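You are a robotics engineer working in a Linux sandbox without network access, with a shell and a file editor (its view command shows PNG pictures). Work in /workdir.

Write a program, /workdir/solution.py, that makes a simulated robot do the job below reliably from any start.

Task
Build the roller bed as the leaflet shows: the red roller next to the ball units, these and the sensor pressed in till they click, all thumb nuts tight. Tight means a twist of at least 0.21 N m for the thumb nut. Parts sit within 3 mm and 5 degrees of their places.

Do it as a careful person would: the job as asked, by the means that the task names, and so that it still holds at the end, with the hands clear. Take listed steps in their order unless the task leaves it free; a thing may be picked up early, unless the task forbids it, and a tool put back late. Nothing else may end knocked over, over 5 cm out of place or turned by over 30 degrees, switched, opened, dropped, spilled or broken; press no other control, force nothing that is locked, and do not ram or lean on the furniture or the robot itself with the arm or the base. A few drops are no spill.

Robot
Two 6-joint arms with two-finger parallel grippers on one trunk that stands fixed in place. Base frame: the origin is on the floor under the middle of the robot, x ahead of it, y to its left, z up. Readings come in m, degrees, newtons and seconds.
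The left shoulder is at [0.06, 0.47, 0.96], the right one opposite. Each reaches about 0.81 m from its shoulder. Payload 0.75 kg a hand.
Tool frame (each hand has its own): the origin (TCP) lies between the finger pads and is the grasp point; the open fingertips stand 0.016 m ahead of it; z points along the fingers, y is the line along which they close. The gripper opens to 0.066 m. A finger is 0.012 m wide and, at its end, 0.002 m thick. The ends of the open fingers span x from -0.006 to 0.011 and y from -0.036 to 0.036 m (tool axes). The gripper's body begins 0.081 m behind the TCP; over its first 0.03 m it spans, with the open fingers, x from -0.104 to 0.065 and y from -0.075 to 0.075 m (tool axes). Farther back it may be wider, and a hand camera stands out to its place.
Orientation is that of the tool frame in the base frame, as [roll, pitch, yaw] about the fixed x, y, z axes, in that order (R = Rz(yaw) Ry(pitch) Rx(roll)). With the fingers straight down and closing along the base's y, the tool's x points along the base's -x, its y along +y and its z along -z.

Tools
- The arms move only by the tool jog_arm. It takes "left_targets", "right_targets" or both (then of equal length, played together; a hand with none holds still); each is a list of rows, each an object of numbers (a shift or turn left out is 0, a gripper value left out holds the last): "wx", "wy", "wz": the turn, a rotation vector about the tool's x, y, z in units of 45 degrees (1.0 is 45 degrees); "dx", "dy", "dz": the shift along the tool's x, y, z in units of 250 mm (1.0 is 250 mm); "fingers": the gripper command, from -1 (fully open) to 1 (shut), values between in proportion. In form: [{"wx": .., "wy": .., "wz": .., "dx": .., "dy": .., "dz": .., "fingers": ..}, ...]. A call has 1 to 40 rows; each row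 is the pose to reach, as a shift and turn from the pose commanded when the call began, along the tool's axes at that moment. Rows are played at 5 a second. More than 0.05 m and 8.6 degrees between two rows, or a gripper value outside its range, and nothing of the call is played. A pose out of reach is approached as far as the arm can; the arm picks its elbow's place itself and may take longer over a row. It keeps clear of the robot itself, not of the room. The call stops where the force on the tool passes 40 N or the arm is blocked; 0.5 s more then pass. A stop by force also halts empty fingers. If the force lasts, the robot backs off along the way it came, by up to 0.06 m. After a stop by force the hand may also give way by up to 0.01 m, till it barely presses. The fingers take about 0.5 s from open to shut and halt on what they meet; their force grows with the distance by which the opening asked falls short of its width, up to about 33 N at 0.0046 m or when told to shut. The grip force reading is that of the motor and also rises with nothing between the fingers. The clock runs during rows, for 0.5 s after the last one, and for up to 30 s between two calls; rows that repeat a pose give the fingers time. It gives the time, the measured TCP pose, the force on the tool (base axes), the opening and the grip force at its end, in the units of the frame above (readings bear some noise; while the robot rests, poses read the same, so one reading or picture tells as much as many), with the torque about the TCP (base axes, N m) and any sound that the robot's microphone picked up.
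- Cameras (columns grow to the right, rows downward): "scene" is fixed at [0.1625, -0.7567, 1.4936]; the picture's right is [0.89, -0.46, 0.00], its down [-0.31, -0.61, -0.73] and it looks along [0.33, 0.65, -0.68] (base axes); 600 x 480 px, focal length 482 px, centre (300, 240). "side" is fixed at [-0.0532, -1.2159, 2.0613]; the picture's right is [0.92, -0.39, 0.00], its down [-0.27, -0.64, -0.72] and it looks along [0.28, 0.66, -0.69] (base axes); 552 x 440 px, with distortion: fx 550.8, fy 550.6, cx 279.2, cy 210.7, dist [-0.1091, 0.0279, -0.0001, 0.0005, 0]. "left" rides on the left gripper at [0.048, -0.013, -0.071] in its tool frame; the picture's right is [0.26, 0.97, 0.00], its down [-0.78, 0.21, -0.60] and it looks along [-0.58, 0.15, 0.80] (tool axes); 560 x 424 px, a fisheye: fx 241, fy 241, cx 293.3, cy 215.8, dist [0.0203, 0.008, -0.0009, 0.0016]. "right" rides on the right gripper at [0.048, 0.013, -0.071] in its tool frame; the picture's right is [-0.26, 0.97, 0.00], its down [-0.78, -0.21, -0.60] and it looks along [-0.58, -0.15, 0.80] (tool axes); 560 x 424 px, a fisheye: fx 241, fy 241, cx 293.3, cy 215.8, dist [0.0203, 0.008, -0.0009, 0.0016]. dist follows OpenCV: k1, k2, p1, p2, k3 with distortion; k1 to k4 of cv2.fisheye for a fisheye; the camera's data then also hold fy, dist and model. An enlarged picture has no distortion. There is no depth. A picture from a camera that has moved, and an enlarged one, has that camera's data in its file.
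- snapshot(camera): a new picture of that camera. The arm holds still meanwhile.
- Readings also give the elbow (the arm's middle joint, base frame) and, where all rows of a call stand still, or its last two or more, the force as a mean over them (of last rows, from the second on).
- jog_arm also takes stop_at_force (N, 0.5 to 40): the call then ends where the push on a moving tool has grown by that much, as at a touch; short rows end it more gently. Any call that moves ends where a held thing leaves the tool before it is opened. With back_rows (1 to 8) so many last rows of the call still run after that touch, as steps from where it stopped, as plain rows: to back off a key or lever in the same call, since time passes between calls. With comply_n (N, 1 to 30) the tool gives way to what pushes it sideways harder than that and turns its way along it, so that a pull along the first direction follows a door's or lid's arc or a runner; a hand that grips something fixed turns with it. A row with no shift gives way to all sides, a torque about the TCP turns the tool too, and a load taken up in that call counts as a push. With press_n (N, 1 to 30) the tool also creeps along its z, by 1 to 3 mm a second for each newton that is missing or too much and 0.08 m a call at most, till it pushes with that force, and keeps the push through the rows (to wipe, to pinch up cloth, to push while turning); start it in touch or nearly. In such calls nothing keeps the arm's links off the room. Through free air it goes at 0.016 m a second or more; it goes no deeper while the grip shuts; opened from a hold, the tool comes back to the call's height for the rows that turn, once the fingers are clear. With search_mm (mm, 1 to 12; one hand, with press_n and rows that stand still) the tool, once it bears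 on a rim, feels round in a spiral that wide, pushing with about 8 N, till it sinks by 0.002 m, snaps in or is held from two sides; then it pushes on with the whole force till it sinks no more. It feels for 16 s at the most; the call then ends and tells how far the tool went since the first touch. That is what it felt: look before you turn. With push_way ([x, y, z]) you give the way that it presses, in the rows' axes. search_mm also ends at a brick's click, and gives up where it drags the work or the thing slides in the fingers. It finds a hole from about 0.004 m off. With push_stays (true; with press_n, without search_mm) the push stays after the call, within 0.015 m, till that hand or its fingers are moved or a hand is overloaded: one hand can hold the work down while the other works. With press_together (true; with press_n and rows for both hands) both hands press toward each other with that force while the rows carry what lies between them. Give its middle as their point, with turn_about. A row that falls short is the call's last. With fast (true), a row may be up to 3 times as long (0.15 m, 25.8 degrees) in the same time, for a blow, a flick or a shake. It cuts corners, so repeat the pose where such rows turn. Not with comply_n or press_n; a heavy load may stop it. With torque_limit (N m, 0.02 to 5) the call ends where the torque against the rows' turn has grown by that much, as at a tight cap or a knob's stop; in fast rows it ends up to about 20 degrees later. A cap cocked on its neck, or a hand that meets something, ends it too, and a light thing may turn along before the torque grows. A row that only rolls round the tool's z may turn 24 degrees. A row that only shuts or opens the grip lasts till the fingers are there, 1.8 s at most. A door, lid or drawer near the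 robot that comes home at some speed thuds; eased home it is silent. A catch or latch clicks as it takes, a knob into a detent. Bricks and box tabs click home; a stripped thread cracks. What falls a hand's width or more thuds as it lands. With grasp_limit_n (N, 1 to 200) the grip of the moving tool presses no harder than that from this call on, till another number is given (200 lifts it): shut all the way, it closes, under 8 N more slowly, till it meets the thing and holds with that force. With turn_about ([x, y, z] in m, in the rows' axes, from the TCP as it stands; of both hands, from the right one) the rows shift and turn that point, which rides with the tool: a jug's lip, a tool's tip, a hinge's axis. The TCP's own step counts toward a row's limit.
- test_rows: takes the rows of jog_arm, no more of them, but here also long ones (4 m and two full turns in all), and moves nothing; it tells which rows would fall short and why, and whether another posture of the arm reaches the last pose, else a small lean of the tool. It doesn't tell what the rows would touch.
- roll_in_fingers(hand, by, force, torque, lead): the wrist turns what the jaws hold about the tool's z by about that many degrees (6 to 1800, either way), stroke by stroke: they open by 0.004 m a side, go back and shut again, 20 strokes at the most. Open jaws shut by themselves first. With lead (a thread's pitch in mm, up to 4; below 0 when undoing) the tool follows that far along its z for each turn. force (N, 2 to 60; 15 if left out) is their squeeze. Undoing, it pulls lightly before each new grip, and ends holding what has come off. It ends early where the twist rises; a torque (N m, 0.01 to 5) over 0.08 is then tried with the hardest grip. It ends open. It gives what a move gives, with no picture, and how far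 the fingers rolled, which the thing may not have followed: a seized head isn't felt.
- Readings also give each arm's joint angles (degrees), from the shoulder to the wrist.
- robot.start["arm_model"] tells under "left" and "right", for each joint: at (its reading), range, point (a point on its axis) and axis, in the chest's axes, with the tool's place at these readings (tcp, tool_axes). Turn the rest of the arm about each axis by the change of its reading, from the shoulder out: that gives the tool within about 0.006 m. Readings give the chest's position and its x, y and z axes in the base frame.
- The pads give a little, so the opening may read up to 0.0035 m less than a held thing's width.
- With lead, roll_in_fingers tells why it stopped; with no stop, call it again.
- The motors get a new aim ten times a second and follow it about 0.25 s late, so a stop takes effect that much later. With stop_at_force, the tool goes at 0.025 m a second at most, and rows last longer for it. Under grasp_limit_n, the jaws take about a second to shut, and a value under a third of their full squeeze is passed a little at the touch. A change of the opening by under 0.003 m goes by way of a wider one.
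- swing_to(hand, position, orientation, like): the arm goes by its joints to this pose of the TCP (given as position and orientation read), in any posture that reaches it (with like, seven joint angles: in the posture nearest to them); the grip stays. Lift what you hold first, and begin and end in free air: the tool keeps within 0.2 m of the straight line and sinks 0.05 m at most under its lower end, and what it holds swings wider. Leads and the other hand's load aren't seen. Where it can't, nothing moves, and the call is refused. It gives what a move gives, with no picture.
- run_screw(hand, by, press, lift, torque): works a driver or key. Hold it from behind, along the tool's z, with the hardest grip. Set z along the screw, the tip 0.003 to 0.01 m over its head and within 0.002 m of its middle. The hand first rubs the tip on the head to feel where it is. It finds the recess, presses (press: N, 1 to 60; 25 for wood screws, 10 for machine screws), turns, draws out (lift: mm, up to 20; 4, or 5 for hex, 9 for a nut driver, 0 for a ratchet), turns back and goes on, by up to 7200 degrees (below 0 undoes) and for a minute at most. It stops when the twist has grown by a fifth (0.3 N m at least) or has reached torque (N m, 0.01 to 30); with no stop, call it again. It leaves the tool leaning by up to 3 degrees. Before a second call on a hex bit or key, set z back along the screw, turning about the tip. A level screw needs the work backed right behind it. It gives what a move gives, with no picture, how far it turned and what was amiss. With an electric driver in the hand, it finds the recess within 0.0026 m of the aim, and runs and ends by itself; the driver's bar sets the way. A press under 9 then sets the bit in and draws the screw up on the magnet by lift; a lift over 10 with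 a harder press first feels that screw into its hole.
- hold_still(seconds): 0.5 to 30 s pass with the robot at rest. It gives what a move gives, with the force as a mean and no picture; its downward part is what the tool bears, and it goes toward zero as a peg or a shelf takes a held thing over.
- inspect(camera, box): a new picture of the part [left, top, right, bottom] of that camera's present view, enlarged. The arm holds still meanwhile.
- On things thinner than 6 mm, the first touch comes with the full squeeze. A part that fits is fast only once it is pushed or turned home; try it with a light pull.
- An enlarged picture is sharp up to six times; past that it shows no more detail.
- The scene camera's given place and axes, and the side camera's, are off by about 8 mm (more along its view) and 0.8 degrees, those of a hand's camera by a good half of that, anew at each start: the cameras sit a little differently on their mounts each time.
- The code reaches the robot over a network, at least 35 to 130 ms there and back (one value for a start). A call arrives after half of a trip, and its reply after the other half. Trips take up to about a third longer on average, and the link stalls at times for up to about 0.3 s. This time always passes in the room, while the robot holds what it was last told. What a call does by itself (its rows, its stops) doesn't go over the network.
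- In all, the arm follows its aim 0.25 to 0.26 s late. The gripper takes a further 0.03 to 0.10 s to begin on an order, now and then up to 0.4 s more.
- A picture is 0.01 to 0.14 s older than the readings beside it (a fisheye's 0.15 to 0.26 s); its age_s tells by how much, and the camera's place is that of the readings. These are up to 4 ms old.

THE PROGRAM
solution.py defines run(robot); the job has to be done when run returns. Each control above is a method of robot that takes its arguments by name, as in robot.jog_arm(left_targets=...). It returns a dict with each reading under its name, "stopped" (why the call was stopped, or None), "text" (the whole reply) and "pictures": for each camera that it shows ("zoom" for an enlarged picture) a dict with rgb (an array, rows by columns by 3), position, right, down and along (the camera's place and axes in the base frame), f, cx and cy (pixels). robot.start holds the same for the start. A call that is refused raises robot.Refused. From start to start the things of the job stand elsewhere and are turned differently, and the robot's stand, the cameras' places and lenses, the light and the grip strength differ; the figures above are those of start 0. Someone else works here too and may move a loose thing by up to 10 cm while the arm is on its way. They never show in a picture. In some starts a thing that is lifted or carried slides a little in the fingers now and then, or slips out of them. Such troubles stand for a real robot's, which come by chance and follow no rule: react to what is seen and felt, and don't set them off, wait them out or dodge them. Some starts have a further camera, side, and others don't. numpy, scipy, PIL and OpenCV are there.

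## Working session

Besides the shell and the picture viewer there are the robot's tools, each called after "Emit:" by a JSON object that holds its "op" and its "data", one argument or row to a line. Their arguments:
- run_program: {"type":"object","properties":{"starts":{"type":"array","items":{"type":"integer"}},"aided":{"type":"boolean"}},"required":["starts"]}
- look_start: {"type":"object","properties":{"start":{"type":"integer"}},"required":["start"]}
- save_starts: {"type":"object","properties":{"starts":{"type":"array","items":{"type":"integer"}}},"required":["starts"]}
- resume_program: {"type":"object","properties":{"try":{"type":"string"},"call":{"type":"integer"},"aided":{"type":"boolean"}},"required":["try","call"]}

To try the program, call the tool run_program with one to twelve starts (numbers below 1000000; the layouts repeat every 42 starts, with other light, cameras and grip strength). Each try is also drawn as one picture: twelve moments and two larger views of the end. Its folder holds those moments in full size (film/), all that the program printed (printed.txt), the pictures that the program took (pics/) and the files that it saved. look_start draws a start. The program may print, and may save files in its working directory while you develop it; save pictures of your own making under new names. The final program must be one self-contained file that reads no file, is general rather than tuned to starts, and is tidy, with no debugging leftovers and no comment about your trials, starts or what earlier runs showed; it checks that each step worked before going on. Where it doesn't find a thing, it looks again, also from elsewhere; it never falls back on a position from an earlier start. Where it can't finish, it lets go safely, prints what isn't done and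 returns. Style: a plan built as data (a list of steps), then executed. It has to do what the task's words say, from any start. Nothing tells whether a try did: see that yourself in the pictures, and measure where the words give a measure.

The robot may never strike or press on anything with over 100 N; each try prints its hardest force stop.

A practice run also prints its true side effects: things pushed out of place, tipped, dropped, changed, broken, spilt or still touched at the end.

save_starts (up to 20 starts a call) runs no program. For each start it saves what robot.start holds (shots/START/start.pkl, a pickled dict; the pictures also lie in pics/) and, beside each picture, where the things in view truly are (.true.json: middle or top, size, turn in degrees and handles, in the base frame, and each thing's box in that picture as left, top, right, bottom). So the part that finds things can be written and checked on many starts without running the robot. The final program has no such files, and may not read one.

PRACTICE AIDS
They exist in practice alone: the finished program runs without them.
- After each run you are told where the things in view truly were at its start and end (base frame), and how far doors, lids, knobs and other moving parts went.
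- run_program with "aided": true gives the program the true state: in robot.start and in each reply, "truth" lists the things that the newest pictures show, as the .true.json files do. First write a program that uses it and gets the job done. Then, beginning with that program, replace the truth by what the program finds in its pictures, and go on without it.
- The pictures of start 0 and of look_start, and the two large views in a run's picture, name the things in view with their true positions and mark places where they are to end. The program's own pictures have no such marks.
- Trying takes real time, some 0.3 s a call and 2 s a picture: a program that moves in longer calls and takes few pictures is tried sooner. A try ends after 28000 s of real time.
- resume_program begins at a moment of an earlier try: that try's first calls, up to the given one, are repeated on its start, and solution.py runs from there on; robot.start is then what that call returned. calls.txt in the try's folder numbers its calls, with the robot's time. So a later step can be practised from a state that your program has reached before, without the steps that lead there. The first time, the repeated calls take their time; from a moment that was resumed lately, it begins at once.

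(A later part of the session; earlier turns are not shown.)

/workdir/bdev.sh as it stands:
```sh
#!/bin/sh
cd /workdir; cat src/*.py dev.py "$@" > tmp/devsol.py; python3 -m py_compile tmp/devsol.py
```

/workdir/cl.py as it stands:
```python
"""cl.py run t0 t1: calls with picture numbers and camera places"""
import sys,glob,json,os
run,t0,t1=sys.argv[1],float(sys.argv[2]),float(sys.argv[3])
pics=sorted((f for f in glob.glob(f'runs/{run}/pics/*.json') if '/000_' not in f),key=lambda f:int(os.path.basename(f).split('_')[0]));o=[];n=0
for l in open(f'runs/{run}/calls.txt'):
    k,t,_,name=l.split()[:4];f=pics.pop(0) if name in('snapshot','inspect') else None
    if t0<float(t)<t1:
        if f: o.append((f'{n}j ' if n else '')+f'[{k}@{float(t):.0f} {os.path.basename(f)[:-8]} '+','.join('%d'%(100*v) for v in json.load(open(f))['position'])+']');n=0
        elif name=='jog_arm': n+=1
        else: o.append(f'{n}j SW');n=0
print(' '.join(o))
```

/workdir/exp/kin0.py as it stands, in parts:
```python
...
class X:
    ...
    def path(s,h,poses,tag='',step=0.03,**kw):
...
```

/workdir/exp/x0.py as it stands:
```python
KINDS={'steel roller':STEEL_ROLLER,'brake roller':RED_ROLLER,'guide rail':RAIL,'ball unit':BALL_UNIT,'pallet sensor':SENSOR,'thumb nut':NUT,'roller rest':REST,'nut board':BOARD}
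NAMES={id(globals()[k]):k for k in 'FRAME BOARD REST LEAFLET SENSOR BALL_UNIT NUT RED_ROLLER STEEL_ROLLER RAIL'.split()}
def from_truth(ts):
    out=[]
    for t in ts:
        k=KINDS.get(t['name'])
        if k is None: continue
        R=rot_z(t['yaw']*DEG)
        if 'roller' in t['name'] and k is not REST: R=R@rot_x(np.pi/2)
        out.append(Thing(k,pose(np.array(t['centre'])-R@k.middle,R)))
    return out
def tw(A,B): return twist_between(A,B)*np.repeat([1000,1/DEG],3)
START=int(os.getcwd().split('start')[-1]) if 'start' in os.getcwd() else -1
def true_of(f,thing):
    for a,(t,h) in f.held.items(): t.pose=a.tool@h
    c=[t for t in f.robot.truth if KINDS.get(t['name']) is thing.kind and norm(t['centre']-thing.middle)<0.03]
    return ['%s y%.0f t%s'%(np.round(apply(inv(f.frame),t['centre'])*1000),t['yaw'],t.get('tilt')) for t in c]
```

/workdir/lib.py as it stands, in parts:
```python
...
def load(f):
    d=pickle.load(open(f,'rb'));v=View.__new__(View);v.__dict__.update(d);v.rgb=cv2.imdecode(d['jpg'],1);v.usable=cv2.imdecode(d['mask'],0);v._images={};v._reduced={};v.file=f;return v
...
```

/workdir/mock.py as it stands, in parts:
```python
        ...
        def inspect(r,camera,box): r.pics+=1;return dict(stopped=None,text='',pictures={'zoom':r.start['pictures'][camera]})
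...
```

```bash
cd /workdir && ./bdev.sh exp/x0.py && time ./py mock.py 27 && cat ml && awk '/STEP put on the far/,/STEP put on the near/' tmp/mock_start27/log.txt | cut -c1-200 | head -60; python3 cl.py 036_start153 780 1400
```

```text
The roller bed is built.
27 ok time 1162 calls 469 pics 195
#!/bin/sh
grep -E "${2:-leg|TROUBLE|rail grip|stopovers|strokes|slide}" /workdir/tmp/mock_start$1/log.txt | sed -E 's/^\[[0-9 ]*\] //; s/ +/ /g' | cut -c1-110 | awk '!s[$0]++' | head -${N:-40}
[291 490 64] STEP put on the far guide rail
[294 499 64] study guide rail 0.80 0.80 0.80 [0. 0. 0.] [-0. -0.  1.]
[295 499 64] sight right doubt 1.7 score 0.80 n 600 [0.]
[295 499 64] rail grip left False inf
[295 499 64] rail grip right {'x': 155, 'l': 45, 'f': 180, 's': 25, 'c': 0, 'h': 0} 9.9
[295 499 65] rail grip left False inf
[295 499 65] rail grip right {'x': 155, 'l': 40, 'f': 180, 's': 15, 'c': 0, 'h': 0} 6.2
[295 499 65] rail grip left {'x': 155, 'l': 45, 'f': 180, 's': 20, 'c': 0, 'h': 0} 9.1
[295 499 65] rail grip right {'x': 155, 'l': 35, 'f': 180, 's': 8, 'c': 0, 'h': 0} 3.5
[295 499 66] rail grip left {'x': 155, 'l': 45, 'f': 180, 's': 8, 'c': 0, 'h': 0} 5.4
[295 499 66] rail grip right {'x': 155, 'l': 20, 'f': 0, 's': 0, 'c': 0, 'h': 0} 2.2
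[295 499 69] rail grip left {'x': 155, 'l': 40, 'f': 180, 's': 0, 'c': 0, 'h': 0} 3.9
[295 499 69] rail grip right {'x': 125, 'l': 10, 'f': 0, 's': 0, 'c': 0, 'h': 0} 1.4
[295 499 69] stopovers [  inf   inf 12.67  7.55  5.26] [ 0.   51.66 68.15 68.73 79.19] -0.01
[295 499 71] rail grip left {'x': 155, 'l': 45, 'f': 180, 's': 8, 'c': 0, 'h': 0} 5.4
[295 499 71] rail grip right {'x': 155, 'l': 20, 'f': 0, 's': 0, 'c': 0, 'h': 0} 2.2
[298 508 71] close left guide rail 0.80 n 600 [0. 0. 0. 0. 0. 0.]
[299 508 71] close right guide rail 0.80 n 600 [0. 0. 0. 0. 0. 0.]
[301 512 71] at grip [ 0.17 -0.13  0.42] [0.12 0.07 0.2 ]
[302 513 71] shut [20.0, 20.0]
[305 517 71] in hand left guide rail 0.80 n 600 [0. 0. 0. 0. 0. 0.]
[306 517 71] in hand right guide rail 0.80 n 600 [0. 0. 0. 0. 0. 0.]
[314 539 71] study guide rail 0.80 0.80 0.80 [0. 0. 0.] [-0. -0.  1.]
[315 539 71] sight right doubt 1.6 score 0.80 n 600 [0.]
[315 539 71] rail grip left {'x': 156, 'l': 40, 'f': 0, 's': 0, 'c': 43, 'h': 0} 81.8
[315 539 72] rail grip right {'x': 156, 'l': 5, 'f': 0, 's': 0, 'c': 30, 'h': 0} 6.5
[315 539 72] rail grip left {'x': 156, 'l': 25, 'f': 0, 's': 0, 'c': 35, 'h': 0} 7.5
[315 539 72] rail grip right {'x': 155, 'l': 40, 'f': 180, 's': 15, 'c': 0, 'h': 0} 5.5
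[315 539 73] rail grip left {'x': 156, 'l': 15, 'f': 0, 's': 0, 'c': 35, 'h': 0} 5.6
[315 539 73] rail grip right {'x': 155, 'l': 30, 'f': 180, 's': 8, 'c': 0, 'h': 0} 3.0
[315 539 74] rail grip left {'x': 155, 'l': 45, 'f': 180, 's': 15, 'c': 0, 'h': 0} 4.9
[315 539 74] rail grip right {'x': 155, 'l': 20, 'f': 0, 's': 0, 'c': 0, 'h': 0} 1.8
[315 539 76] rail grip left {'x': 155, 'l': 50, 'f': 180, 's': 8, 'c': 0, 'h': 0} 4.6
[315 539 76] rail grip right {'x': 125, 'l': 25, 'f': 0, 's': 0, 'c': 0, 'h': 0} 1.9
[315 539 76] stopovers [88.26 13.04  8.56  6.73  6.52] [ 0.   51.66 68.15 68.73 79.19] 0.048
[315 539 76] rail grip left {'x': 156, 'l': 25, 'f': 0, 's': 0, 'c': 35, 'h': 0} 7.5
[315 539 76] rail grip right {'x': 155, 'l': 40, 'f': 180, 's': 15, 'c': 0, 'h': 0} 5.5
[318 550 76] close left guide rail 0.80 n 600 [0. 0. 0. 0. 0. 0.]
[319 550 76] close right guide rail 0.80 n 600 [0. 0. 0. 0. 0. 0.]
[321 554 76] at grip [ 0.06 -0.05  0.15] [0.06 0.02 0.09]
[322 555 76] shut [20.0, 20.0]
[325 558 76] in hand left guide rail 0.80 n 600 [0. 0. 0. 0. 0. 0.]
[326 558 76] in hand right guide rail 0.80 n 600 [0. 0. 0. 0. 0. 0.]
[334 582 76] study guide rail 0.80 0.80 0.80 [0. 0. 0.] [-0. -0.  1.]
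[335 582 76] sight right doubt 1.6 score 0.80 n 600 [0.]
[335 582 76] rail grip left {'x': 156, 'l': 25, 'f': 0, 's': 0, 'c': 43, 'h': 0} 41.3
[335 582 77] rail grip right {'x': 156, 'l': 5, 'f': 0, 's': 0, 'c': 30, 'h': 0} 6.5
[335 582 77] rail grip left {'x': 156, 'l': 20, 'f': 0, 's': 0, 'c': 40, 'h': 0} 8.0
[335 582 78] rail grip right {'x': 156, 'l': 0, 'f': 0, 's': 0, 'c': 30, 'h': 0} 6.3
[335 582 78] rail grip left {'x': 156, 'l': 25, 'f': 0, 's': 0, 'c': 35, 'h': 0} 7.6
[335 582 79] rail grip right {'x': 155, 'l': 40, 'f': 180, 's': 15, 'c': 0, 'h': 0} 5.7
[335 582 79] rail grip left {'x': 156, 'l': 25, 'f': 0, 's': 0, 'c': 35, 'h': 0} 8.0
[335 582 79] rail grip right {'x': 155, 'l': 40, 'f': 180, 's': 15, 'c': 0, 'h': 0} 5.7
[335 582 81] rail grip left {'x': 156, 'l': 40, 'f': 180, 's': 0, 'c': 35, 'h': 0} 9.4
[335 582 81] rail grip right {'x': 155, 'l': 40, 'f': 180, 's': 15, 'c': 0, 'h': 0} 6.0
[335 582 81] stopovers [47.73 14.28 13.25 13.68 15.42] [ 0.   51.66 68.15 68.73 79.19] 0.07200000000000001
[335 582 81] rail grip left {'x': 156, 'l': 25, 'f': 0, 's': 0, 'c': 43, 'h': 0} 41.3
[335 582 81] rail grip right {'x': 156, 'l': 5, 'f': 0, 's': 0, 'c': 30, 'h': 0} 6.5
[338 591 81] close left guide rail 0.80 n 600 [0. 0. 0. 0. 0. 0.]
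[339 591 81] close right guide rail 0.80 n 600 [0. 0. 0. 0. 0. 0.]
3j [415@784 461_z 45,11,88] [416@785 462_z 43,-30,85] 7j [424@807 471_z 43,-17,109] [425@807 472_ri 43,-17,109] 2j [428@822 475_z 54,15,87] [429@822 476_z 61,-25,93] 9j [439@836 487_z 57,15,88] [440@836 488_z 61,-25,93] 7j [448@859 496_z 44,-17,106] [449@860 497_ri 44,-17,106] 1j [451@871 499_z 44,-17,105] [452@872 500_ri 44,-17,105] 1j [454@874 502_ri 50,-23,98] [455@874 503_z 50,-23,98] 1j [457@876 505_ri 51,-19,98] [458@876 506_z 51,-19,98] 1j [460@878 508_ri 51,-14,98] [461@878 509_z 51,-14,98] 1j [463@881 512_ri 49,-12,95] [464@881 513_z 49,-12,95] 1j [466@883 515_ri 49,-7,96] [467@883 516_z 49,-7,96] 1j [469@886 518_z 44,-17,105] [470@886 519_ri 44,-17,105] 1j [472@898 521_z 44,-17,105] [473@898 522_ri 44,-17,105] 1j [475@910 524_z 44,-17,105] [476@911 525_ri 44,-17,105] 1j [478@922 527_z 44,-17,105] [479@923 528_ri 44,-17,105] 1j [481@934 531_z 44,-17,105] [482@934 532_ri 44,-17,105] 2j [485@955 535_z 61,9,89] [486@955 536_z 67,-26,92] 8j [495@968 545_z 63,9,92] [496@968 546_z 65,-25,93] 3j [500@973 550_l 65,8,90] [501@973 551_z 65,8,90] [502@973 552_ri 68,-26,91] [503@973 553_z 68,-26,91] 12j SW 1j SW 1j [520@1005 571_z 46,-17,109] 1j [522@1008 573_z 45,-11,110] 1j [524@1012 575_z 52,-30,105] [525@1013 576_ri 52,-30,105] 1j [527@1016 578_ri 50,-23,98] [528@1016 579_z 50,-23,98] 1j [530@1018 581_ri 50,-19,98] [531@1018 582_z 50,-19,98] 1j [533@1020 584_ri 51,-14,98] [534@1020 585_z 51,-14,98] 1j [536@1023 587_ri 49,-12,95] [537@1023 588_z 49,-12,95] 1j [539@1025 590_ri 50,-7,95] [540@1025 591_z 50,-7,95] 1j [542@1028 593_z 37,-14,107] [543@1028 594_ri 37,-14,107] 2j [546@1046 598_z 50,13,88] [547@1046 599_z 49,-27,85] 6j [554@1056 606_z 50,13,88] [555@1056 607_z 49,-27,85] 7j [563@1077 615_z 43,-17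,110] [564@1077 616_ri 43,-17,110] 2j [567@1092 619_z 54,15,86] [568@1092 620_z 62,-25,93] 10j [579@1108 632_z 57,15,88] [580@1108 633_z 62,-25,94] 7j [588@1131 641_z 44,-17,106] [589@1131 642_ri 44,-17,106] 2j [592@1151 645_z 61,8,89] [593@1151 646_z 67,-26,92] 8j [602@1164 656_z 63,9,91] [603@1164 657_z 66,-25,93] 3j [607@1169 661_l 65,8,90] [608@1169 662_z 65,8,90] [609@1169 663_ri 68,-26,91] [610@1169 664_z 68,-26,91] 17j [628@1196 682_l 64,8,89] [629@1196 683_z 64,8,89] [630@1196 684_ri 69,-26,91] [631@1196 685_z 69,-26,91] 27j SW 1j SW 1j [663@1256 718_z 45,-18,106] 1j [665@1259 720_z 45,-11,107] [666@1260 721_ri 45,-11,107] 1j [668@1262 723_ri 50,-23,98] [669@1263 724_z 50,-23,98] 1j [671@1265 726_ri 50,-19,98] [672@1265 727_z 50,-19,98] 1j [674@1267 729_ri 51,-14,98] [675@1267 730_z 51,-14,98] 1j [677@1270 732_ri 49,-12,95] [678@1270 733_z 49,-12,95] 1j [680@1272 735_ri 49,-7,95] [681@1272 736_z 49,-7,95] 1j [683@1275 738_z 46,-18,106] [684@1276 739_ri 46,-18,106] 2j [687@1297 743_z 63,9,92] [688@1298 744_z 69,-26,91] 8j [697@1310 753_z 64,8,93] [698@1311 754_z 68,-26,92] 3j [702@1316 758_l 65,9,90] [703@1316 759_z 65,9,90] [704@1316 760_ri 69,-26,91] [705@1316 761_z 69,-26,91] 17j SW 1j SW 1j [727@1356 783_z 46,-18,108] 1j [729@1358 785_z 46,-11,110] [730@1359 786_ri 46,-11,110] 1j [732@1361 789_ri 50,-23,98] [733@1362 790_z 50,-23,98] 1j [735@1364 792_ri 51,-19,98] [736@1364 793_z 51,-19,98] 1j [738@1366 795_ri 51,-14,98] [739@1366 796_z 51,-14,98] 1j [741@1368 798_ri 49,-12,95] [742@1369 799_z 49,-12,95] 1j [744@1371 801_ri 50,-7,95] [745@1371 802_z 50,-7,95] 1j [747@1373 804_z 48,-18,100] 1j [749@1376 806_z 47,-11,102] [750@1376 807_ri 47,-11,102] [751@1377 808_z 47,-11,102] 1j [753@1382 810_z 62,-38,98]
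real	1m33.639s
user	1m33.589s
sys	0m0.104s
```

```bash
cd /workdir && cat src/g_sight.py
```

```text
# ---------------------------------------------------------------- finding things

# What lies about, in the order in which it is sought, with its length, width and surround on the chart (mm).
STOCK = {RAIL: (330, 20, 8), RED_ROLLER: (118, 30, 10), STEEL_ROLLER: (116, 20, 12), BOARD: (210, 140, 14),
         REST: (245, 130, 14), NUT: (20, 20, 10), SENSOR: (20, 20, 10), BALL_UNIT: (20, 20, 10)}


def speckle(patch):
    """How much a patch of colours changes in all directions at once, as where round steel mirrors the room."""
    down, right = np.gradient(patch, axis=(0, 1))
    a, b, c = (cv2.blur(product.sum(2), (3, 3)) for product in (down * down, down * right, right * right))
    return np.sqrt(np.maximum((a + c) / 2 - np.hypot((a - c) / 2, b), 0))


class Chart:
    """The bench from above, pieced together from views, without what the leaflet hides."""

    PIXEL = 2 * MM

    def __init__(self, views, frame, leaflet):
        x, y = np.meshgrid(np.arange(-0.246, 0.32, self.PIXEL), np.arange(-0.634, 0.635, self.PIXEL))
        self.points = frame[:3, 3] + np.stack([x, y, 0 * x + 0.016], -1)
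        self.tints, self.light = np.full(x.shape, GREEN), np.ones(x.shape, np.float32)
        self.sights, self.speckle, best = 0 * self.points + UP, np.zeros(x.shape), np.zeros(x.shape)
        wedge = [(x, y, z) for x, z in ((-0.008, 0), (0.115, 0.28), (0.21, 0.28), (0.21, 0)) for y in (-0.222, 0.222)]
        for view in views:
            view.blank(apply(leaflet.pose, wedge))
            pixels, sights = view.project(self.points), unit(view.position - self.points)
            steep = view.shows(pixels) * sights[..., 2]
            better, best = steep > np.maximum(best, 0.55), np.maximum(best, steep)
            self.sights[better] = sights[better]
            light = cv2.GaussianBlur(view.rgb[..., 1], (0, 0), 1)
            bench = light[view.tints == GREEN]
            self.tints[better] = sample(view.tints, pixels, cv2.INTER_NEAREST)[better]
            self.light[better] = sample(light, pixels)[better] / (np.median(bench) if len(bench) > 5000 else 130)
            self.speckle[better] = speckle(sample(view.smooth(1.2), pixels))[better]
        self.seen = best > 0.55

    def evidence(self, kind):
        """How much each pixel looks like that kind of thing."""
        plain = (self.tints == kind.colour).astype(np.float32)
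        if kind in (BOARD, REST):
            return (plain * (self.light < 0.7) + (self.tints != GREEN)) / 2
        if kind is RAIL:
            return plain * (self.light > 0.85)
        if kind.colour != GREY:
            return cv2.morphologyEx(plain, cv2.MORPH_CLOSE, np.ones((7, 7)))
        return cv2.morphologyEx(plain, cv2.MORPH_OPEN, np.ones((2, 2))) * (0.3 + np.clip(self.light - 0.5, 0, 1))

    def marks(self, kind, yaws):
        """For each heading, how much each pixel looks like the middle of such a thing."""
        length, width, rim = np.array(STOCK[kind]) * MM / self.PIXEL
        u, v = np.meshgrid(*[np.arange(-int(kind.radius / self.PIXEL) - 12, int(kind.radius / self.PIXEL) + 13)] * 2)
        if kind is BALL_UNIT:
            disc, glints = np.hypot(u, v) < 0.56 * width, self.speckle * np.isin(self.tints, (GREY, GREEN))
            return [1 / cv2.filter2D(15 / (glints + 1), -1, disc / disc.sum())]
        evidence, marks = self.evidence(kind).astype(np.float32), []
        for yaw in yaws:
            c, s = np.cos(yaw), np.sin(yaw)
            beyond = np.maximum(np.abs(u * c + v * s) - length / 2, np.abs(v * c - u * s) - width / 2)
            inside, around = beyond <= 0, (beyond > 1) & (beyond <= 1 + rim)
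            marks.append(cv2.filter2D(evidence, -1, inside / inside.sum() - around / around.sum()))
        return marks

    def guesses(self, kind):
        """Place, line of sight, heading and mark of each spot where such a thing may lie, the likeliest first."""
        yaws = np.arange(0, 180, 180 if kind in SMALL else 2 if kind is RAIL else 5) * DEG
        marks = self.marks(kind, yaws)
        best, turn = np.max(marks, 0), np.argmax(marks, 0)
        peaks = np.argwhere((best > 0.12) & self.seen & (best >= cv2.dilate(best, np.ones((11, 11)))))
        peaks = sorted(map(tuple, peaks), key=lambda at: -best[at])
        return [(self.points[at], self.sights[at], yaws[turn[at]], best[at]) for at in peaks]


def laid(kind, turn, place):
    """The pose of a thing that is turned so and rests on that place."""
    middle = turn @ kind.middle
    return pose(place - (middle[0], middle[1], (kind.skin @ turn[2]).min()), turn)


def ways_to_lie(kind, yaw, propped):
    if kind in SMALL:
        return [rot_z(azimuth) @ rot_y(tilt) @ rot_z(phase * DEG) for tilt in np.arange(0, 181, 22.5) * DEG
                for azimuth in np.linspace(0, 2 * np.pi, max(1, round(16 * np.sin(tilt))), endpoint=False)
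                for phase in ((0, 22.5) if kind is NUT else (0,))]
    slopes = np.arange(-3, 4) * 0.01 / kind.radius if propped else [0]
    return [rot_z(yaw + (more + half) * DEG) @ rot_y(np.pi / 2 * (kind in ROLLERS) + slope) for slope in slopes
            for more in (-3, -1.5, 0, 1.5, 3) for half in ((0, 180) if kind is BOARD else (0,))]


def on_ray(point, sight, height):
    return point + sight * (height - point[2]) / sight[2]


def likeness(view, kind, T):
    """How well the colours in the picture suit such a thing in that pose (0 to 1)."""
    painted, eye = np.zeros_like(view.usable), apply(inv(T), view.position)[2]
    depths = [abs(eye - np.clip(eye, solid[:, 2].min(), solid[:, 2].max())) for solid in kind.solids]
    for k in np.argsort(np.negative(depths), kind="stable"):
        view.paint(painted, apply(T, kind.solids[k]), 1 if k else 2)
    rim = 1 + 2 * int(0.1 * np.sqrt(np.count_nonzero(painted))) * (kind.colour != GREY)
    rows, columns = np.nonzero(cv2.dilate(painted, np.ones((rim, rim))) * view.usable)
    if len(rows) < 30:
        return 0.0
    has, should = view.tints[rows, columns] == kind.colour, painted[rows, columns] == 2
    if kind.colour == GREY:
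        return min(1.0, has.mean() / 0.4)
    return (has & should).sum() / max((has | should).sum(), 1)


def hallmark(view, kind, T):
    """How well the picture shows a rail's ends, a steel roller's streaks or a ball unit's glints there (0 to 1)."""
    middle = apply(T, kind.middle)
    if kind is RAIL:
        score, count = edge_score([view], RAIL_ENDS, T)
        return min(1.0, score / 0.8) if count > 12 else 1.0
    if kind is STEEL_ROLLER:
        view, facing = view.at_scale(middle, 3.5), heading(apply(inv(T), view.position))
        z, a = np.meshgrid(np.linspace(-55, 55, 56), facing + np.linspace(-65, 65, 11) * DEG)
        pixels = view.project(apply(T, np.stack([16 * np.cos(a), 16 * np.sin(a), z], -1) * MM))
        patch = sample(view.smooth(0.8), pixels)[:, view.shows(pixels).all(0), 0]
        if patch.shape[1] < 15:
            return 0.0
        across, along = np.median(np.abs(np.diff(patch, axis=0))), np.abs(np.diff(patch, 2, axis=1)).mean()
        return float(np.interp(across / (along + 1e-3), (1.8, 3.5), (0, 1)))
    if kind is BALL_UNIT:
        view = view.at_scale(middle, 1.5)
        square = middle + grid(0.012, 0.012, 0.0015) @ rot_between(UP, unit(view.position - middle)).T
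        glints = speckle(sample(view.smooth(0.8), view.project(square).reshape(17, 17, 2))).ravel()
        return min(1.0, np.percentile(glints[np.linalg.norm(square - middle, axis=1) < 0.011], 30) / 6)
    return 1.0


def match(view, kind, poses, reach, spread, others=(), tries=3, credit=lambda fit: 1.0):
    """The best fit of a thing in a view, from poses that may be so far off."""
    middle = apply(poses[0], kind.middle)
    coarse, fine = view.at_scale(middle, 2.0 if kind in SMALL else 1.0), view.at_scale(middle, 3.5)
    fits = []
    for T in [*search_edges(coarse, kind.shape, poses, grid(reach, reach, 1.5 * MM), 2)[:tries], poses[0]]:
        fit = fit_edges([coarse], kind.shape, T, spread, (4, 3, 2, 2), others)
        if fine is not coarse:
            fit = fit_edges([fine], kind.shape, T, spread, (4, 3, 2), others, fit.pose)
        fit.edges, fit.colours, fit.credit = fit.score, likeness(fine, kind, fit.pose), credit(fit)  # dev
        fit.score *= likeness(fine, kind, fit.pose) * min(1.0, fit.count / 40) * credit(fit)
        fits.append(fit)
    return max(fits, key=lambda fit: fit.score)


def without_edges_of(others, view, point):
    """A copy of a view in which the edges of known things near a point do not count."""
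    rest, scale = copy.copy(view), view.focal[0] / ((point - view.position) @ view.pose[:3, 2])
    rest.usable, rest._reduced = view.usable.copy(), {}
    for shape, T in others:
        _, pixels, normals = visible_edges(view, shape, T)
        along = normals[:, ::-1] * [1, -1] * shape.spacing * scale / 2
        cv2.polylines(rest.usable, np.int32(np.stack([pixels - along, pixels + along], 1) + 0.5), False, 0,
                      round(3 * MM * scale))
    return rest


def spread_of(shift, height, tilt, yaw=None):
    return np.r_[shift * MM, shift * MM, height * MM, np.array([tilt, tilt, yaw or tilt]) * DEG]


def loose_spread(kind):
    return spread_of(4, 3, 12) if kind in SMALL else spread_of(6, 3, 4 if kind in ROLLERS else 0.7, 3)


def squared(kind, T):
    """The pose, set quite upright, upside down or on its side where it nearly is."""
    axis = T[:3, 2]
    if abs(axis[2]) > np.cos((11 if kind in SMALL else 2.5) * DEG):
        axis = UP * np.sign(axis[2])
    elif kind in SMALL and abs(axis[2]) < np.sin(7 * DEG):
        axis = level(axis)
    return turned_about(T, apply(T, kind.middle), rot_between(T[:3, 2], axis))


def shown(view, thing):
    """The share of a thing that lies within a picture."""
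    return view.shows(view.project(apply(thing.pose, thing.kind.skin))).mean()


def best_views(views, thing):
    views = [view for view in views if shown(view, thing) > 0.4]
    return sorted(views, key=lambda view: -shown(view, thing) - unit(view.position - thing.middle)[2])[:2]


class Lookout(Cell):
    """Keeps track of where the loose things are."""

    def __init__(self, robot):
        super().__init__(robot)
        self.leaflet = self.astray = None
        self.sought_in_vain, self.surveys = [], 0

    def loose(self, kind=None):
        return [t for t in self.standing() if t.kind in STOCK and kind in (None, t.kind) and not t.built_in]

    def lacking(self, kind):
        return kind.count - sum(thing.kind is kind for thing in self.things)

    def misses_at(self, kind, point):
        return sum(k is kind and norm((p - point)[:2]) < 0.025 for k, p in self.sought_in_vain)

    def may_hide_a_part(self, point):
        """Whether a part that is still missing was last known to be near a point."""
        return any(self.lacking(kind) and norm(place - point) < 2 * kind.radius for kind, place in self.sought_in_vain)

    def missed(self, thing, complaint):
        """Notes that a thing was not where it was sought, and gives the trouble to be raised."""
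        self.astray = thing
        self.sought_in_vain.append((thing.kind, thing.middle))
        return Trouble(f"the {thing.kind.name} {complaint}")

    def find_leaflet(self):
        guess = self.frame[:3, 3] + (0.17, 0, 0)
        poses = [pose(guess, rot_z(a * DEG)) for a in range(-28, 29, 4)]
        for arm, aside, least in ((self.left, 20, 0.75), (self.right, -20, 0.7),
                                  (self.right, 0, 0.6), (self.left, 0, 0.55)):
            self.face(arm, guess + (0.03, arm.side * 0.05, 0.08), 0.45, aside, 55, 0, 25)
            view = self.sight_frame(arm)
            fit = max((fit_edges([view], LEAFLET.shape, T, spread_of(20, 1, 0.2, 6), (8, 6, 4, 3, 2))
                       for T in search_edges(view, LEAFLET.shape, poses, grid(0.12, 0.24, 0.008))[:4]),
                      key=lambda fit: fit.score)
            dbg("leaflet", fit.score, fit.count, fit.pose[:3, 3])
            if fit.score > least and fit.count > 70:
                self.leaflet = Thing(LEAFLET, fit.pose)
                self.things = [t for t in self.things if t.kind is not LEAFLET] + [self.leaflet]
                return
        raise Trouble("the leaflet is not to be seen")

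    def ground(self, point):
        """The height at which something would come to lie there."""
        column = np.array([(point[0], point[1], BENCH + z * MM) for z in range(62)])
        filled = np.arange(62) == 0
        for thing in self.standing():
            if not thing.kind.width:
                filled |= thing.distance(column, MM) < 0.6 * MM
        return column[filled, 2].max()

    def levels(self, kind, point):
        """The levels that such a thing may rest on near a point."""
        heights = [self.ground(point + step) for step in grid(0.012, 0.012, 0.012)] if kind.width else [BENCH]
        on_rails = {BENCH + RAIL_HEIGHT * MM for rail in self.loose(RAIL) if kind in SMALL + ROLLERS
                    and rail.distance([np.r_[point[:2], BENCH]], 0.1)[0] < 0.4 * kind.radius}
        return sorted({min(heights), max(heights)} | on_rails)

    def may_be_propped(self, kind, point):
        """Whether a part near that point may have fallen onto the frame."""
        beyond = np.abs(apply(inv(self.frame), point)[:2]) - FRAME.high[:2]
        return self.surveys > 1 and kind.width > 0 and beyond.max() < 0.01 + kind.radius / 2

    def ways_at(self, kind, point, sight, yaw, propped):
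        """The poses that a thing may have whose middle is near a line of sight."""
        heights = self.levels(kind, point)
        poses = [laid(kind, turn, np.r_[point[:2], z]) for turn in ways_to_lie(kind, yaw, propped)
                 for z in heights + [BENCH + z * MM for z in (22, 38, 54) if propped]]
        if kind in PEGS and heights[-1] > BENCH:
            poses.append(pose(np.r_[point[:2], heights[-1] - STEM * MM]))
        middles = [apply(T, kind.middle) for T in poses]
        return [shifted(T, on_ray(point, sight, middle[2]) - middle + along * T[:3, 2])
                for T, middle in zip(poses, middles) for along in ((0, -0.014, 0.014) if kind in ROLLERS else (0,))]

    def rested(self, kind, T, view):
        """A pose seen in a view, slid along the line of sight onto the level that it is near."""
        T = squared(kind, T)
        middle, foot = apply(T, kind.middle), apply(T, kind.skin)[:, 2].min()
        heights = self.levels(kind, middle)
        if kind in PEGS and heights[-1] > BENCH + STEM * MM and T[2, 2] > 0.99:
            heights.append(heights[-1] - STEM * MM)
        rise, sight = min((z - foot for z in heights), key=abs), view.position - middle
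        return shifted(T, sight * rise / sight[2]) if abs(rise) < 9 * MM else T

    def find_parts(self):
        while self.surveys < 3 and any(self.lacking(kind) for kind in STOCK):
            self.survey()

    def survey(self, near=None):
        """Looks the bench over, from a given place outward, till no part is missing; each time from other sides."""
        places = [self.frame[:3, 3] + (x, y, 0.01) for k, y in enumerate((0.55, 0.33, 0.11, -0.11, -0.33, -0.55))
                  for x in (-0.17, 0.02, 0.2)[::(-1) ** k]]
        batches, views = [places], []
        if near is not None:
            order = sorted(range(len(places)), key=lambda k: norm(places[k] - near))
            batches = [[near]] + [[places[k] for k in sorted(part)] for part in (order[:4], order[4:])]
        aside, slant = ((0, 8), (40, 16), (-40, 16))[self.surveys % 3]
        self.surveys += 1
        for batch, least in zip(batches, (0.5, 0.45, 0.34)[-len(batches):]):
            for place in batch:
                arm = self.nearer_arm(place)
                with contextlib.suppress(Trouble):
                    self.face(arm, place, 0.41, aside, slant, 0, 27)
                    views.append(arm.look(place, 0.175))
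                    keep(views[-1], "tile", frame=self.frame, leaflet=self.leaflet.pose)
            if near is None:
                self.refine_leaflet(views)
            self.take_stock(views, least)
            if not any(self.lacking(kind) for kind in STOCK):
                break

    def refine_leaflet(self, views):
        coarse = [view.at_scale(view.on_plane(view.centre, BENCH), 0.6) for view in views]
        fit = fit_edges(coarse, LEAFLET.shape, self.leaflet.pose, spread_of(10, 0.5, 0.1, 3), (8, 6, 4, 3, 2))
        dbg("leaflet refined", fit.score, fit.count, tw(self.leaflet.pose, fit.pose))
        if fit.score > 0.5:
            self.leaflet.pose = fit.pose

    def take_stock(self, views, least):
        """Brings the list of things up to date as far as these views reach."""
        chart = Chart(views, self.frame, self.leaflet)
        for thing in self.loose():
            showing = [view for view in best_views(views, thing) if shown(view, thing) > 0.9]
            if showing and all(self.refit(thing, view).score < 0.4 for view in showing):
                dbg("stock drops", thing.kind.name, thing.middle)
                self.things.remove(thing)
        for kind in filter(self.lacking, STOCK):
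            found, tried = [], collections.Counter()
            for point, sight, yaw, mark in chart.guesses(kind):
                turn = rot_z(yaw) @ rot_y(np.pi / 2 * (kind in ROLLERS))
                rough = Thing(kind, pose(point - turn @ kind.middle, turn))
                doubt = self.doubt(rough, sight)
                tried[doubt] += 1
                if doubt == np.inf or tried[doubt] > self.lacking(kind) + 6 \
                        or sum(score > 0.6 for _, score, _, _ in found) >= self.lacking(kind) + 1:
                    continue
                fits = [(self.recognise(rough, sight, view, 0.009), view) for view in best_views(views, rough)]
                for fit, view in sorted(fits, key=lambda item: item[0].score)[-1:]:
                    thing = Thing(kind, self.rested(kind, fit.pose, view))
                    misses = self.misses_at(kind, thing.middle)
                    score = fit.score - 0.25 * (kind not in SMALL + ROLLERS) - doubt - 0.1 * misses * (least > 0.4)
                    found.append((score + 0.4 * min(mark, 1) - 0.15 * misses, score, thing, view))
            for _, score, thing, view in sorted(found, key=lambda item: -item[0]):
                sight = unit(view.position - thing.middle)
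                if self.lacking(kind) and score > least and self.doubt(thing, sight) < np.inf:
                    self.things.append(thing)
                    dbg("stock", kind.name, "%.2f" % score, thing.middle * 1000, thing.pose[2, 2].round(2))

    def doubt(self, thing, sight):
        """How much the known things speak against a thing being what is seen along that line."""
        kind, point = thing.kind, thing.middle
        ray = on_ray(point, sight, BENCH + np.arange(15, 76, 6)[:, None] * MM)
        if any(t.kind is kind and t.distance(ray).min() < 2 * MM for t in self.standing()):
            return np.inf
        rivals = [t for t in self.standing() if t.kind in (FRAME, LEAFLET) or bool(t.kind.width) == bool(kind.width)]
        rivals = [t for t in rivals if t.distance(ray[:5]).min() < (8 if kind.colour == GREY else 2) * MM
                  and (t.kind is not RAIL or kind not in SMALL and abs(t.axis @ thing.axis) > 0.97)]
        if self.may_be_propped(kind, point) and all(t.kind is FRAME or t.built_in for t in rivals):
            return 0.08 * bool(rivals and kind.colour == GREY)
        return np.inf if rivals else 0.0

    def recognise(self, thing, sight, view, reach):
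        """Fits a loose thing that lies somehow near a line of sight through its supposed middle."""
        def credit(fit):
            """A thing near the frame has to be in plain view and to rest on something, not in it."""
            if not propped:
                return hallmark(view, kind, fit.pose)
            skin, slide = apply(fit.pose, kind.skin), unit(view.position - thing.middle)
            gap = min(abs(self.gaps(skin + slide * s * MM, [thing]).min()) for s in range(-9, 13, 3))
            share = fit.count / len(kind.shape.points) / (0.4 if kind in SMALL else 0.65)
            return hallmark(view, kind, fit.pose) * np.exp(-(gap / (6 * MM)) ** 2) * min(1.0, share)

        kind, others, propped = thing.kind, self.screens(thing), self.may_be_propped(thing.kind, thing.middle)
        yaw, rest = heading(thing.axis), without_edges_of(others, view, thing.middle)
        poses = self.ways_at(kind, thing.middle, sight, yaw, False) + [thing.pose] * (thing in self.things)
        fit = match(rest if kind is BALL_UNIT else view, kind, poses, reach, loose_spread(kind), others, 8, credit)
        if propped and fit.score < 0.85:
            poses = self.ways_at(kind, thing.middle, sight, yaw, True)
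            rival = match(rest, kind, poses, reach, loose_spread(kind), others, 12, credit)
            return rival if rival.score > fit.score + 0.05 else fit
        return fit

    def refit(self, thing, view, reach=0.012, spread=None):
        """Fits a thing near where it is believed to be."""
        if spread is None:
            spread = spread_of(4, 2, 3) if thing.kind in SMALL else spread_of(4, 2, 1, 2)
        phases = (0, 15, 30) if thing.kind is NUT else (0,)
        poses = [thing.pose @ pose(turn=rot_z(phase * DEG)) for phase in phases]
        return match(view, thing.kind, poses, reach, spread, self.screens(thing), 2)

    def glance(self, arm, at, but=None):
        """Checks that the things round a place have not been moved."""
        view = self.sight_frame(arm) if Thing(FRAME, self.frame).distance([at], 0.1)[0] < 0.1 else arm.look()
        for thing in self.loose():
            kind = thing.kind
            if thing is not but and norm(thing.middle - view.position) < 0.3 + kind.radius / 2 \
                    and shown(view, thing) > 0.9 - 2 * kind.radius:
                fit, near = self.refit(thing, view), thing.distance([at], 0.1)[0] < 0.1
                if fit.score < 0.4 or near and norm((fit.pose - thing.pose)[:2, 3]) > 8 * MM:
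                    fit = self.refit(thing, arm.look(thing.middle, kind.radius + 0.03), 0.015, loose_spread(kind))
                if fit.score < 0.3 and self.misses_at(kind, thing.middle) < 2:
                    keep(view, "glance", items=[(NAMES[id(kind)], thing.pose)])
                    raise self.missed(thing, "has been moved")
                if fit.score > 0.5 and near:
                    thing.pose = self.rested(kind, fit.pose, view)

    def study(self, thing):
        """Looks closely at a loose thing, from more sides if need be, to tell just how it lies."""
        kind, arm, misses = thing.kind, self.nearer_arm(thing.middle), self.misses_at(thing.kind, thing.middle)
        views, likely, score = [], [], 0
        sides = [(40, 32), (-45, 32), (0, 15)] if kind in SMALL else [(10, 15), (50, 32), (-45, 32)]
        for aside, slant in np.roll(sides, misses, axis=0):
            self.face(arm, thing.middle, 0.17 + 1.2 * kind.radius, arm.side * aside, slant, 0, 20)
            views.append(arm.look(thing.middle, kind.radius + 0.025))
            fit = self.recognise(thing, UP, views[-1], 0.015)
            dbg("study", kind.name, "%.2f %.2f %.2f" % (fit.edges, fit.colours, fit.credit), tw(thing.pose, fit.pose)[:3], fit.pose[:3, 2])
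            keep(views[-1], "study", items=[(NAMES[id(kind)], fit.pose)])
            likely.append(fit.pose)
            T, score = fit.pose, fit.score
            if len(views) > 1:
                score, T = max((self.judge(thing, rival, views) for rival in likely), key=lambda item: item[0])
            if score < 0.15 or score > 0.6 and (kind not in SMALL or abs(T[2, 2]) > 0.99 or len(views) > 1):
                break
        if score < 0.45 - 0.04 * min(misses, 3):
            raise self.missed(thing, "is not where it was")
        thing.pose = self.rested(kind, T, views[-1])
        self.glance(arm, thing.middle, thing)

    def judge(self, thing, T, views):
        """How well a pose of a thing suits the better two views, and the pose with their mean turn."""
        fits = [match(view, thing.kind, [T], 0.009, spread_of(4, 2, 5, 12), self.screens(thing)) for view in views]
        second, first = sorted(fits, key=lambda fit: fit.score)[-2:]
        turn = rot_between(first.pose[:3, 2], unit(first.pose[:3, 2] + second.pose[:3, 2]))
        return (first.score + second.score) / 2, turned_about(first.pose, apply(first.pose, thing.kind.middle), turn)

    def seek(self, thing):
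        """Finds a thing anew that is no longer known to be where it was. A rail is first sought where it was left."""
        if thing.kind is RAIL and not self.misses_at(RAIL, thing.middle):
            with contextlib.suppress(Trouble):
                return self.study(thing)
        self.things.remove(thing)
        self.survey(np.r_[thing.middle[:2], BENCH + 0.01])
        for found in self.loose(thing.kind):
            if norm(found.middle - thing.middle) < 0.02:
                found.tries = thing.tries
```

```bash
cd /workdir && cat src/d_shapes.py
```

```text
# ---------------------------------------------------------------- the parts (mm; the frame's x points at its block)

SLOTS = [84, 32, -20, -72, -124]
STUD_X, STUD_Y, STUD_TOP = 150, 72, 72
FLOOR, WALL_TOP, BLOCK_TOP, HOLE_X, HOLE_Y = 6, 45, 34, 140, 36
STEM, AXLE_HEIGHT, RAIL_HEIGHT = 10, 38, 14
NUT_SEAT, THREAD, LOBES = WALL_TOP + RAIL_HEIGHT, 6, 8


def frame_shape():
    shape = Shape(5)
    shape.box((-180, 180), (-95, 95), (0, FLOOR))
    shape.rectangle((-180, 180), (-95, 95), FLOOR)
    shape.box((112, 168), (-61, 61), (FLOOR, BLOCK_TOP))
    for x in (112, 168):
        for z in (FLOOR, BLOCK_TOP):
            shape.lines((x, -61, z), (x, 61, z))
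    ends = [-170] + [x + side * 4.5 for x in SLOTS[::-1] for side in (-1, 1)] + [170]
    for side in (-1, 1):
        ys = (side * 61, side * 83)
        shape.box((-170, 170), ys, (FLOOR, BLOCK_TOP))
        shape.rectangle((-170, 170), ys, FLOOR)
        for x in (-170, 170):
            for y in ys:
                shape.lines((x, y, FLOOR), (x, y, BLOCK_TOP))
        for a, b in zip(ends[::2], ends[1::2]):
            shape.box((a, b), ys, (BLOCK_TOP - 1, WALL_TOP - 1.8))
            shape.box((a + 1.7, b - 1.7), ys, (BLOCK_TOP, WALL_TOP))
            shape.rectangle((a + 1.7, b - 1.7), ys, WALL_TOP)
            for x in (a, b):
                shape.lines((x, ys[0], BLOCK_TOP), (x, ys[0], WALL_TOP - 1.8), (x, ys[1], WALL_TOP - 1.8),
                            (x, ys[1], BLOCK_TOP))
        for x in SLOTS:
            shape.rectangle((x - 4.5, x + 4.5), ys, BLOCK_TOP)
        for x in (-STUD_X, STUD_X):
            shape.cylinder(2.7, WALL_TOP, STUD_TOP, x, side * STUD_Y)
            shape.circle(2.2, STUD_TOP, x, side * STUD_Y)
    shape.spacing = 1.5 * MM
    for y, r in ((-HOLE_Y, 9.2), (0, 6.1), (HOLE_Y, 9.2)):
        shape.circle(r, BLOCK_TOP, HOLE_X, y)
    return shape


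def nut_shape():
    shape = Shape(1.2)
    a = np.linspace(0, 2 * np.pi, 65)
    r = 13.13 + 0.87 * np.cos(LOBES * a)
    for z in (4.25, 17):
        shape.lines(*np.c_[r * np.cos(a), r * np.sin(a), z + 0 * a])
    shape.cylinder(13.1, 4.25, 17, outline=False)
    shape.cylinder(8.6, 0, 4.25)
    for r, z in ((3.3, 17), (3.3, 0), (8.6, 0.4), (8.6, 4.2)):
        shape.circle(r, z)
    return shape


def sensor_shape():
    shape = Shape(1.2)
    shape.cylinder(9, 10, 25.3)
    shape.cylinder(6, 0, 10)
    for r, z in ((5, 0), (6, 9.95), (9, 10), (9, 25.3), (8.1, 26.1), (4.95, 26.4)):
        shape.circle(r, z)
    return shape


def ball_unit_shape():
    shape = Shape(1.2)
    shape.cylinder(12, 10, 19.85)
    shape.cylinder(9, 1, 10)
    for r, z0, z1 in ((8, 0, 1), (7.85, 19.85, 22.6), (5, 22.6, 28.6)):
        shape.cylinder(r, z0, z1, outline=False)
    for r, z in ((8, 0), (9, 9.95), (12, 10), (12, 19.85), (7.85, 22.6)):
        shape.circle(r, z)
    shape.balls.append((22.3 * MM, 7.7 * MM))
    return shape


def roller_shape():
    shape = Shape(2.5)
    shape.cylinder(16, -59.2, 59.2)
    for side in (-1, 1):
        shape.cylinder(3.8, *sorted((side * 59.2, side * 75.3)))
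        for r, z in ((16, 59.2), (14.4, 60.2), (3.8, 60.6), (3, 76)):
            shape.circle(r, side * z)
    return shape


def rail_shape():
    shape = Shape(3)
    shape.box((-162, 162), (-10, 10), (0, 14))
    shape.box((-165, 165), (-7, 7), (0, 14))
    for z in (0.2, 13.8):
        shape.rounded(165, 10, 4, z)
    for x in (-STUD_X, STUD_X):
        shape.circle(3.5, 14, x)
    return shape


def rail_ends():
    """Only the edges that run across a rail: those of its ends and holes."""
    shape = rail_shape()
    across = np.abs(shape.tangents[:, 0]) < 0.8
    shape.points, shape.tangents = shape.points[across], shape.tangents[across]
    return shape


def board_shape():
    shape = Shape(5)
    shape.box((-101, 101), (-70, 70), (0, 16))
    shape.box((-105, 105), (-66, 66), (0, 16))
    for z in (0, 16):
        shape.rounded(105, 70, 8, z)
    for x, r in ((-60, 10), (0, 7), (60, 10)):
        shape.circle(r, 16, x, 35)
    return shape


def rest_shape():
    shape = Shape(5)
    shape.box((-122.5, 122.5), (-65, 65), (0, 5))
    shape.rounded(122.5, 65, 8, 5)
    for side in (-1, 1):
        for x in np.arange(-125, 126, 50):
            shape.box(np.clip((x - 12, x + 12), -117, 117), (side * 38, side * 50), (5, 11))
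    return shape


def leaflet_shape():
    """The origin is the middle of its front foot; x points to its back."""
    shape = Shape(8)
    shape.lines((0, -210, 1), (0, 210, 1), (125, 210, 265), (125, -210, 265), (0, -210, 1))
    for k in range(12):
        shape.box((125 * (k + 1) / 12, 193), (-210, 210), (265 * k / 12, 265 * (k + 1) / 12))
    return shape


def backdrop_shape():
    """The wall behind the bench with its bins, from the middle of the frame and with a margin."""
    shape = Shape(8)
    shape.box((380, 420), (-900, 900), (0, 700))
    shape.box((260, 420), (-900, 900), (180, 700))
    return shape


def deck_shape():
    """The deck that the arms stand on, from the robot's origin and with a margin."""
    shape = Shape(8)
    shape.box((60, 183), (-620, 620), (700, 838))
    return shape


class Kind:
    """A sort of thing: its shape, how many there are, the colour and width of its first solid, and its weight."""

    def __init__(self, name, shape, count=1, colour=GREY, width=0.0, weight=0.0):
        self.name, self.shape, self.count, self.colour = name, shape, count, colour
        self.width, self.weight = width * MM, weight
        self.solids = shape.solids()
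        self.skin = np.vstack(self.solids)
        self.low, self.high = self.skin.min(0), self.skin.max(0)
        self.middle = (self.low + self.high) / 2
        self.radius = float(np.linalg.norm(self.skin - self.middle, axis=1).max())


FRAME = Kind("frame", frame_shape())
BOARD = Kind("board", board_shape())
REST = Kind("roller rest", rest_shape())
LEAFLET = Kind("leaflet", leaflet_shape())
BACKDROP = Kind("backdrop", backdrop_shape())
DECK = Kind("deck", deck_shape())
SENSOR = Kind("sensor", sensor_shape(), 1, YELLOW, 18, 0.2)
BALL_UNIT = Kind("ball unit", ball_unit_shape(), 2, GREY, 24, 0.5)
NUT = Kind("thumb nut", nut_shape(), 4, BLUE, 27, 0.2)
RED_ROLLER = Kind("red roller", roller_shape(), 1, RED, 31.5, 1.5)
STEEL_ROLLER = Kind("steel roller", RED_ROLLER.shape, 4, GREY, 31.5, 1.5)
RAIL = Kind("guide rail", rail_shape(), 2, GREY, 20, 1.0)
RAIL_ENDS = rail_ends()
PEGS, ROLLERS = (SENSOR, BALL_UNIT), (RED_ROLLER, STEEL_ROLLER)
SMALL = (NUT, *PEGS)


class Thing:
    def __init__(self, kind, T):
        self.kind, self.pose, self.built_in, self.tries = kind, T, False, 0

    @property
    def middle(self):
        return apply(self.pose, self.kind.middle)

    @property
    def axis(self):
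        return self.pose[:3, 2 if self.kind in SMALL + ROLLERS else 0]

    def distance(self, points, within=0.03):
        """The points' distances from the thing, as far as they are under the given one."""
        own, distances = apply(inv(self.pose), points), np.full(len(points), within)
        near = np.all((own > self.kind.low - within) & (own < self.kind.high + within), axis=1)
        if near.any():
            distances[near] = np.minimum(self.kind.shape.distance(own[near]), within)
        return distances
```

```bash
cd /workdir && cat tmp/ed.py && python3 - <<'EOF'
import sys; sys.path.insert(0,'tmp')
from ed import sub
import inspect; print(inspect.signature(sub))
EOF
grep -n "AXLE_HEIGHT + 16" src/*.py; python3 -c "
import pickle
s=pickle.load(open('shots/35/start.pkl','rb'));print(s['text'][:1500])"; grep -h -B1 -A12 "rail grip right {'x': 15[06], 'l': [0-9]*, 'f': [0-9]*, 's': 0, 'c': [34]" runs/02[5-9]*/log.txt runs/03*/log.txt | grep -A12 -B0 "rail grip right {'x': 15[06]" | grep -B1 -A11 "close left" | cut -c1-160 | head -80
```

```text
import re
def sub(f,a,b,n=1):
    f=f if '/' in f else '/workdir/src/'+f;s=open(f).read();assert s.count(a)>=1,(f,a);assert n!=1 or s.count(a)==1,(f,a,s.count(a));open(f,'w').write(s.replace(a,b))
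(f, a, b, n=1)
src/i_skills.py:378:            for stop in (Seat((0, y, AXLE_HEIGHT + 16)) for y in (48, 20, -10, -40)):
time: 0.0
left_position: [0.3313, 0.1216, 0.9796]
left_orientation: [179.3, -0.5, 179.8]
left_wrist_force: [-0.5, 0.3, 0.0]
left_torque: [0.02, -0.02, 0.01]
left_opening: 0.066
left_grasp_force: 0.0
left_joint angles: [52.1, 17.8, 0.0, 81.4, 0.0, 81.7, 51.8]
left_elbow: [0.1509, 0.3529, 1.2271]
right_position: [0.4081, -0.3153, 1.0249]
right_orientation: [-179.6, -0.7, -179.9]
right_wrist_force: [-0.3, 1.3, 0.1]
right_torque: [-0.02, 0.03, 0.01]
right_opening: 0.066
right_grasp_force: 0.1
right_joint angles: [24.0, 5.0, 0.0, 90.6, -0.1, 85.3, 23.9]
right_elbow: [0.1379, -0.4348, 1.2539]
chest position: [0.0001, 0.0001, 0.96]
chest axes: [[1.0, 0.0, 0.0], [0.0, 1.0, 0.0], [0.0, 0.0, 1.0]]
[104 1107 49] rail grip right {'x': 155, 'l': 40, 'f': 180, 's': 15, 'c': 0, 'h': 0} 5.5
[107 1124 49] close left guide rail 1.00 n 190 [ 1.42  0.22 -3.84 -0.03 -0.22 -0.12]
--
[389 814 164] rail grip right {'x': 156, 'l': 5, 'f': 0, 's': 0, 'c': 30, 'h': 0} 5.9
[389 814 165] rail grip left {'x': 156, 'l': 25, 'f': 0, 's': 0, 'c': 35, 'h': 0} 7.5
[389 814 165] rail grip right {'x': 155, 'l': 40, 'f': 180, 's': 15, 'c': 0, 'h': 0} 5.5
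[389 814 166] rail grip left {'x': 156, 'l': 15, 'f': 0, 's': 0, 'c': 35, 'h': 0} 5.6
[389 814 166] rail grip right {'x': 155, 'l': 30, 'f': 180, 's': 8, 'c': 0, 'h': 0} 2.9
[389 814 166] rail grip left {'x': 155, 'l': 45, 'f': 180, 's': 15, 'c': 0, 'h': 0} 5.0
[389 814 167] rail grip right {'x': 155, 'l': 25, 'f': 0, 's': 0, 'c': 0, 'h': 0} 1.8
[389 814 169] rail grip left {'x': 155, 'l': 50, 'f': 180, 's': 8, 'c': 0, 'h': 0} 4.7
[389 814 169] rail grip right {'x': 155, 'l': 20, 'f': 0, 's': 0, 'c': 0, 'h': 0} 1.9
[389 814 169] stopovers [  inf 13.04  8.49  6.76  6.65] [ 0.   51.62 68.17 68.73 79.21] 0.048
--
[389 814 169] rail grip right {'x': 155, 'l': 40, 'f': 180, 's': 15, 'c': 0, 'h': 0} 5.5
[392 831 169] close left guide rail 0.99 n 188 [-0.04 -0.26 -2.72 -0.   -0.03  0.31]
```

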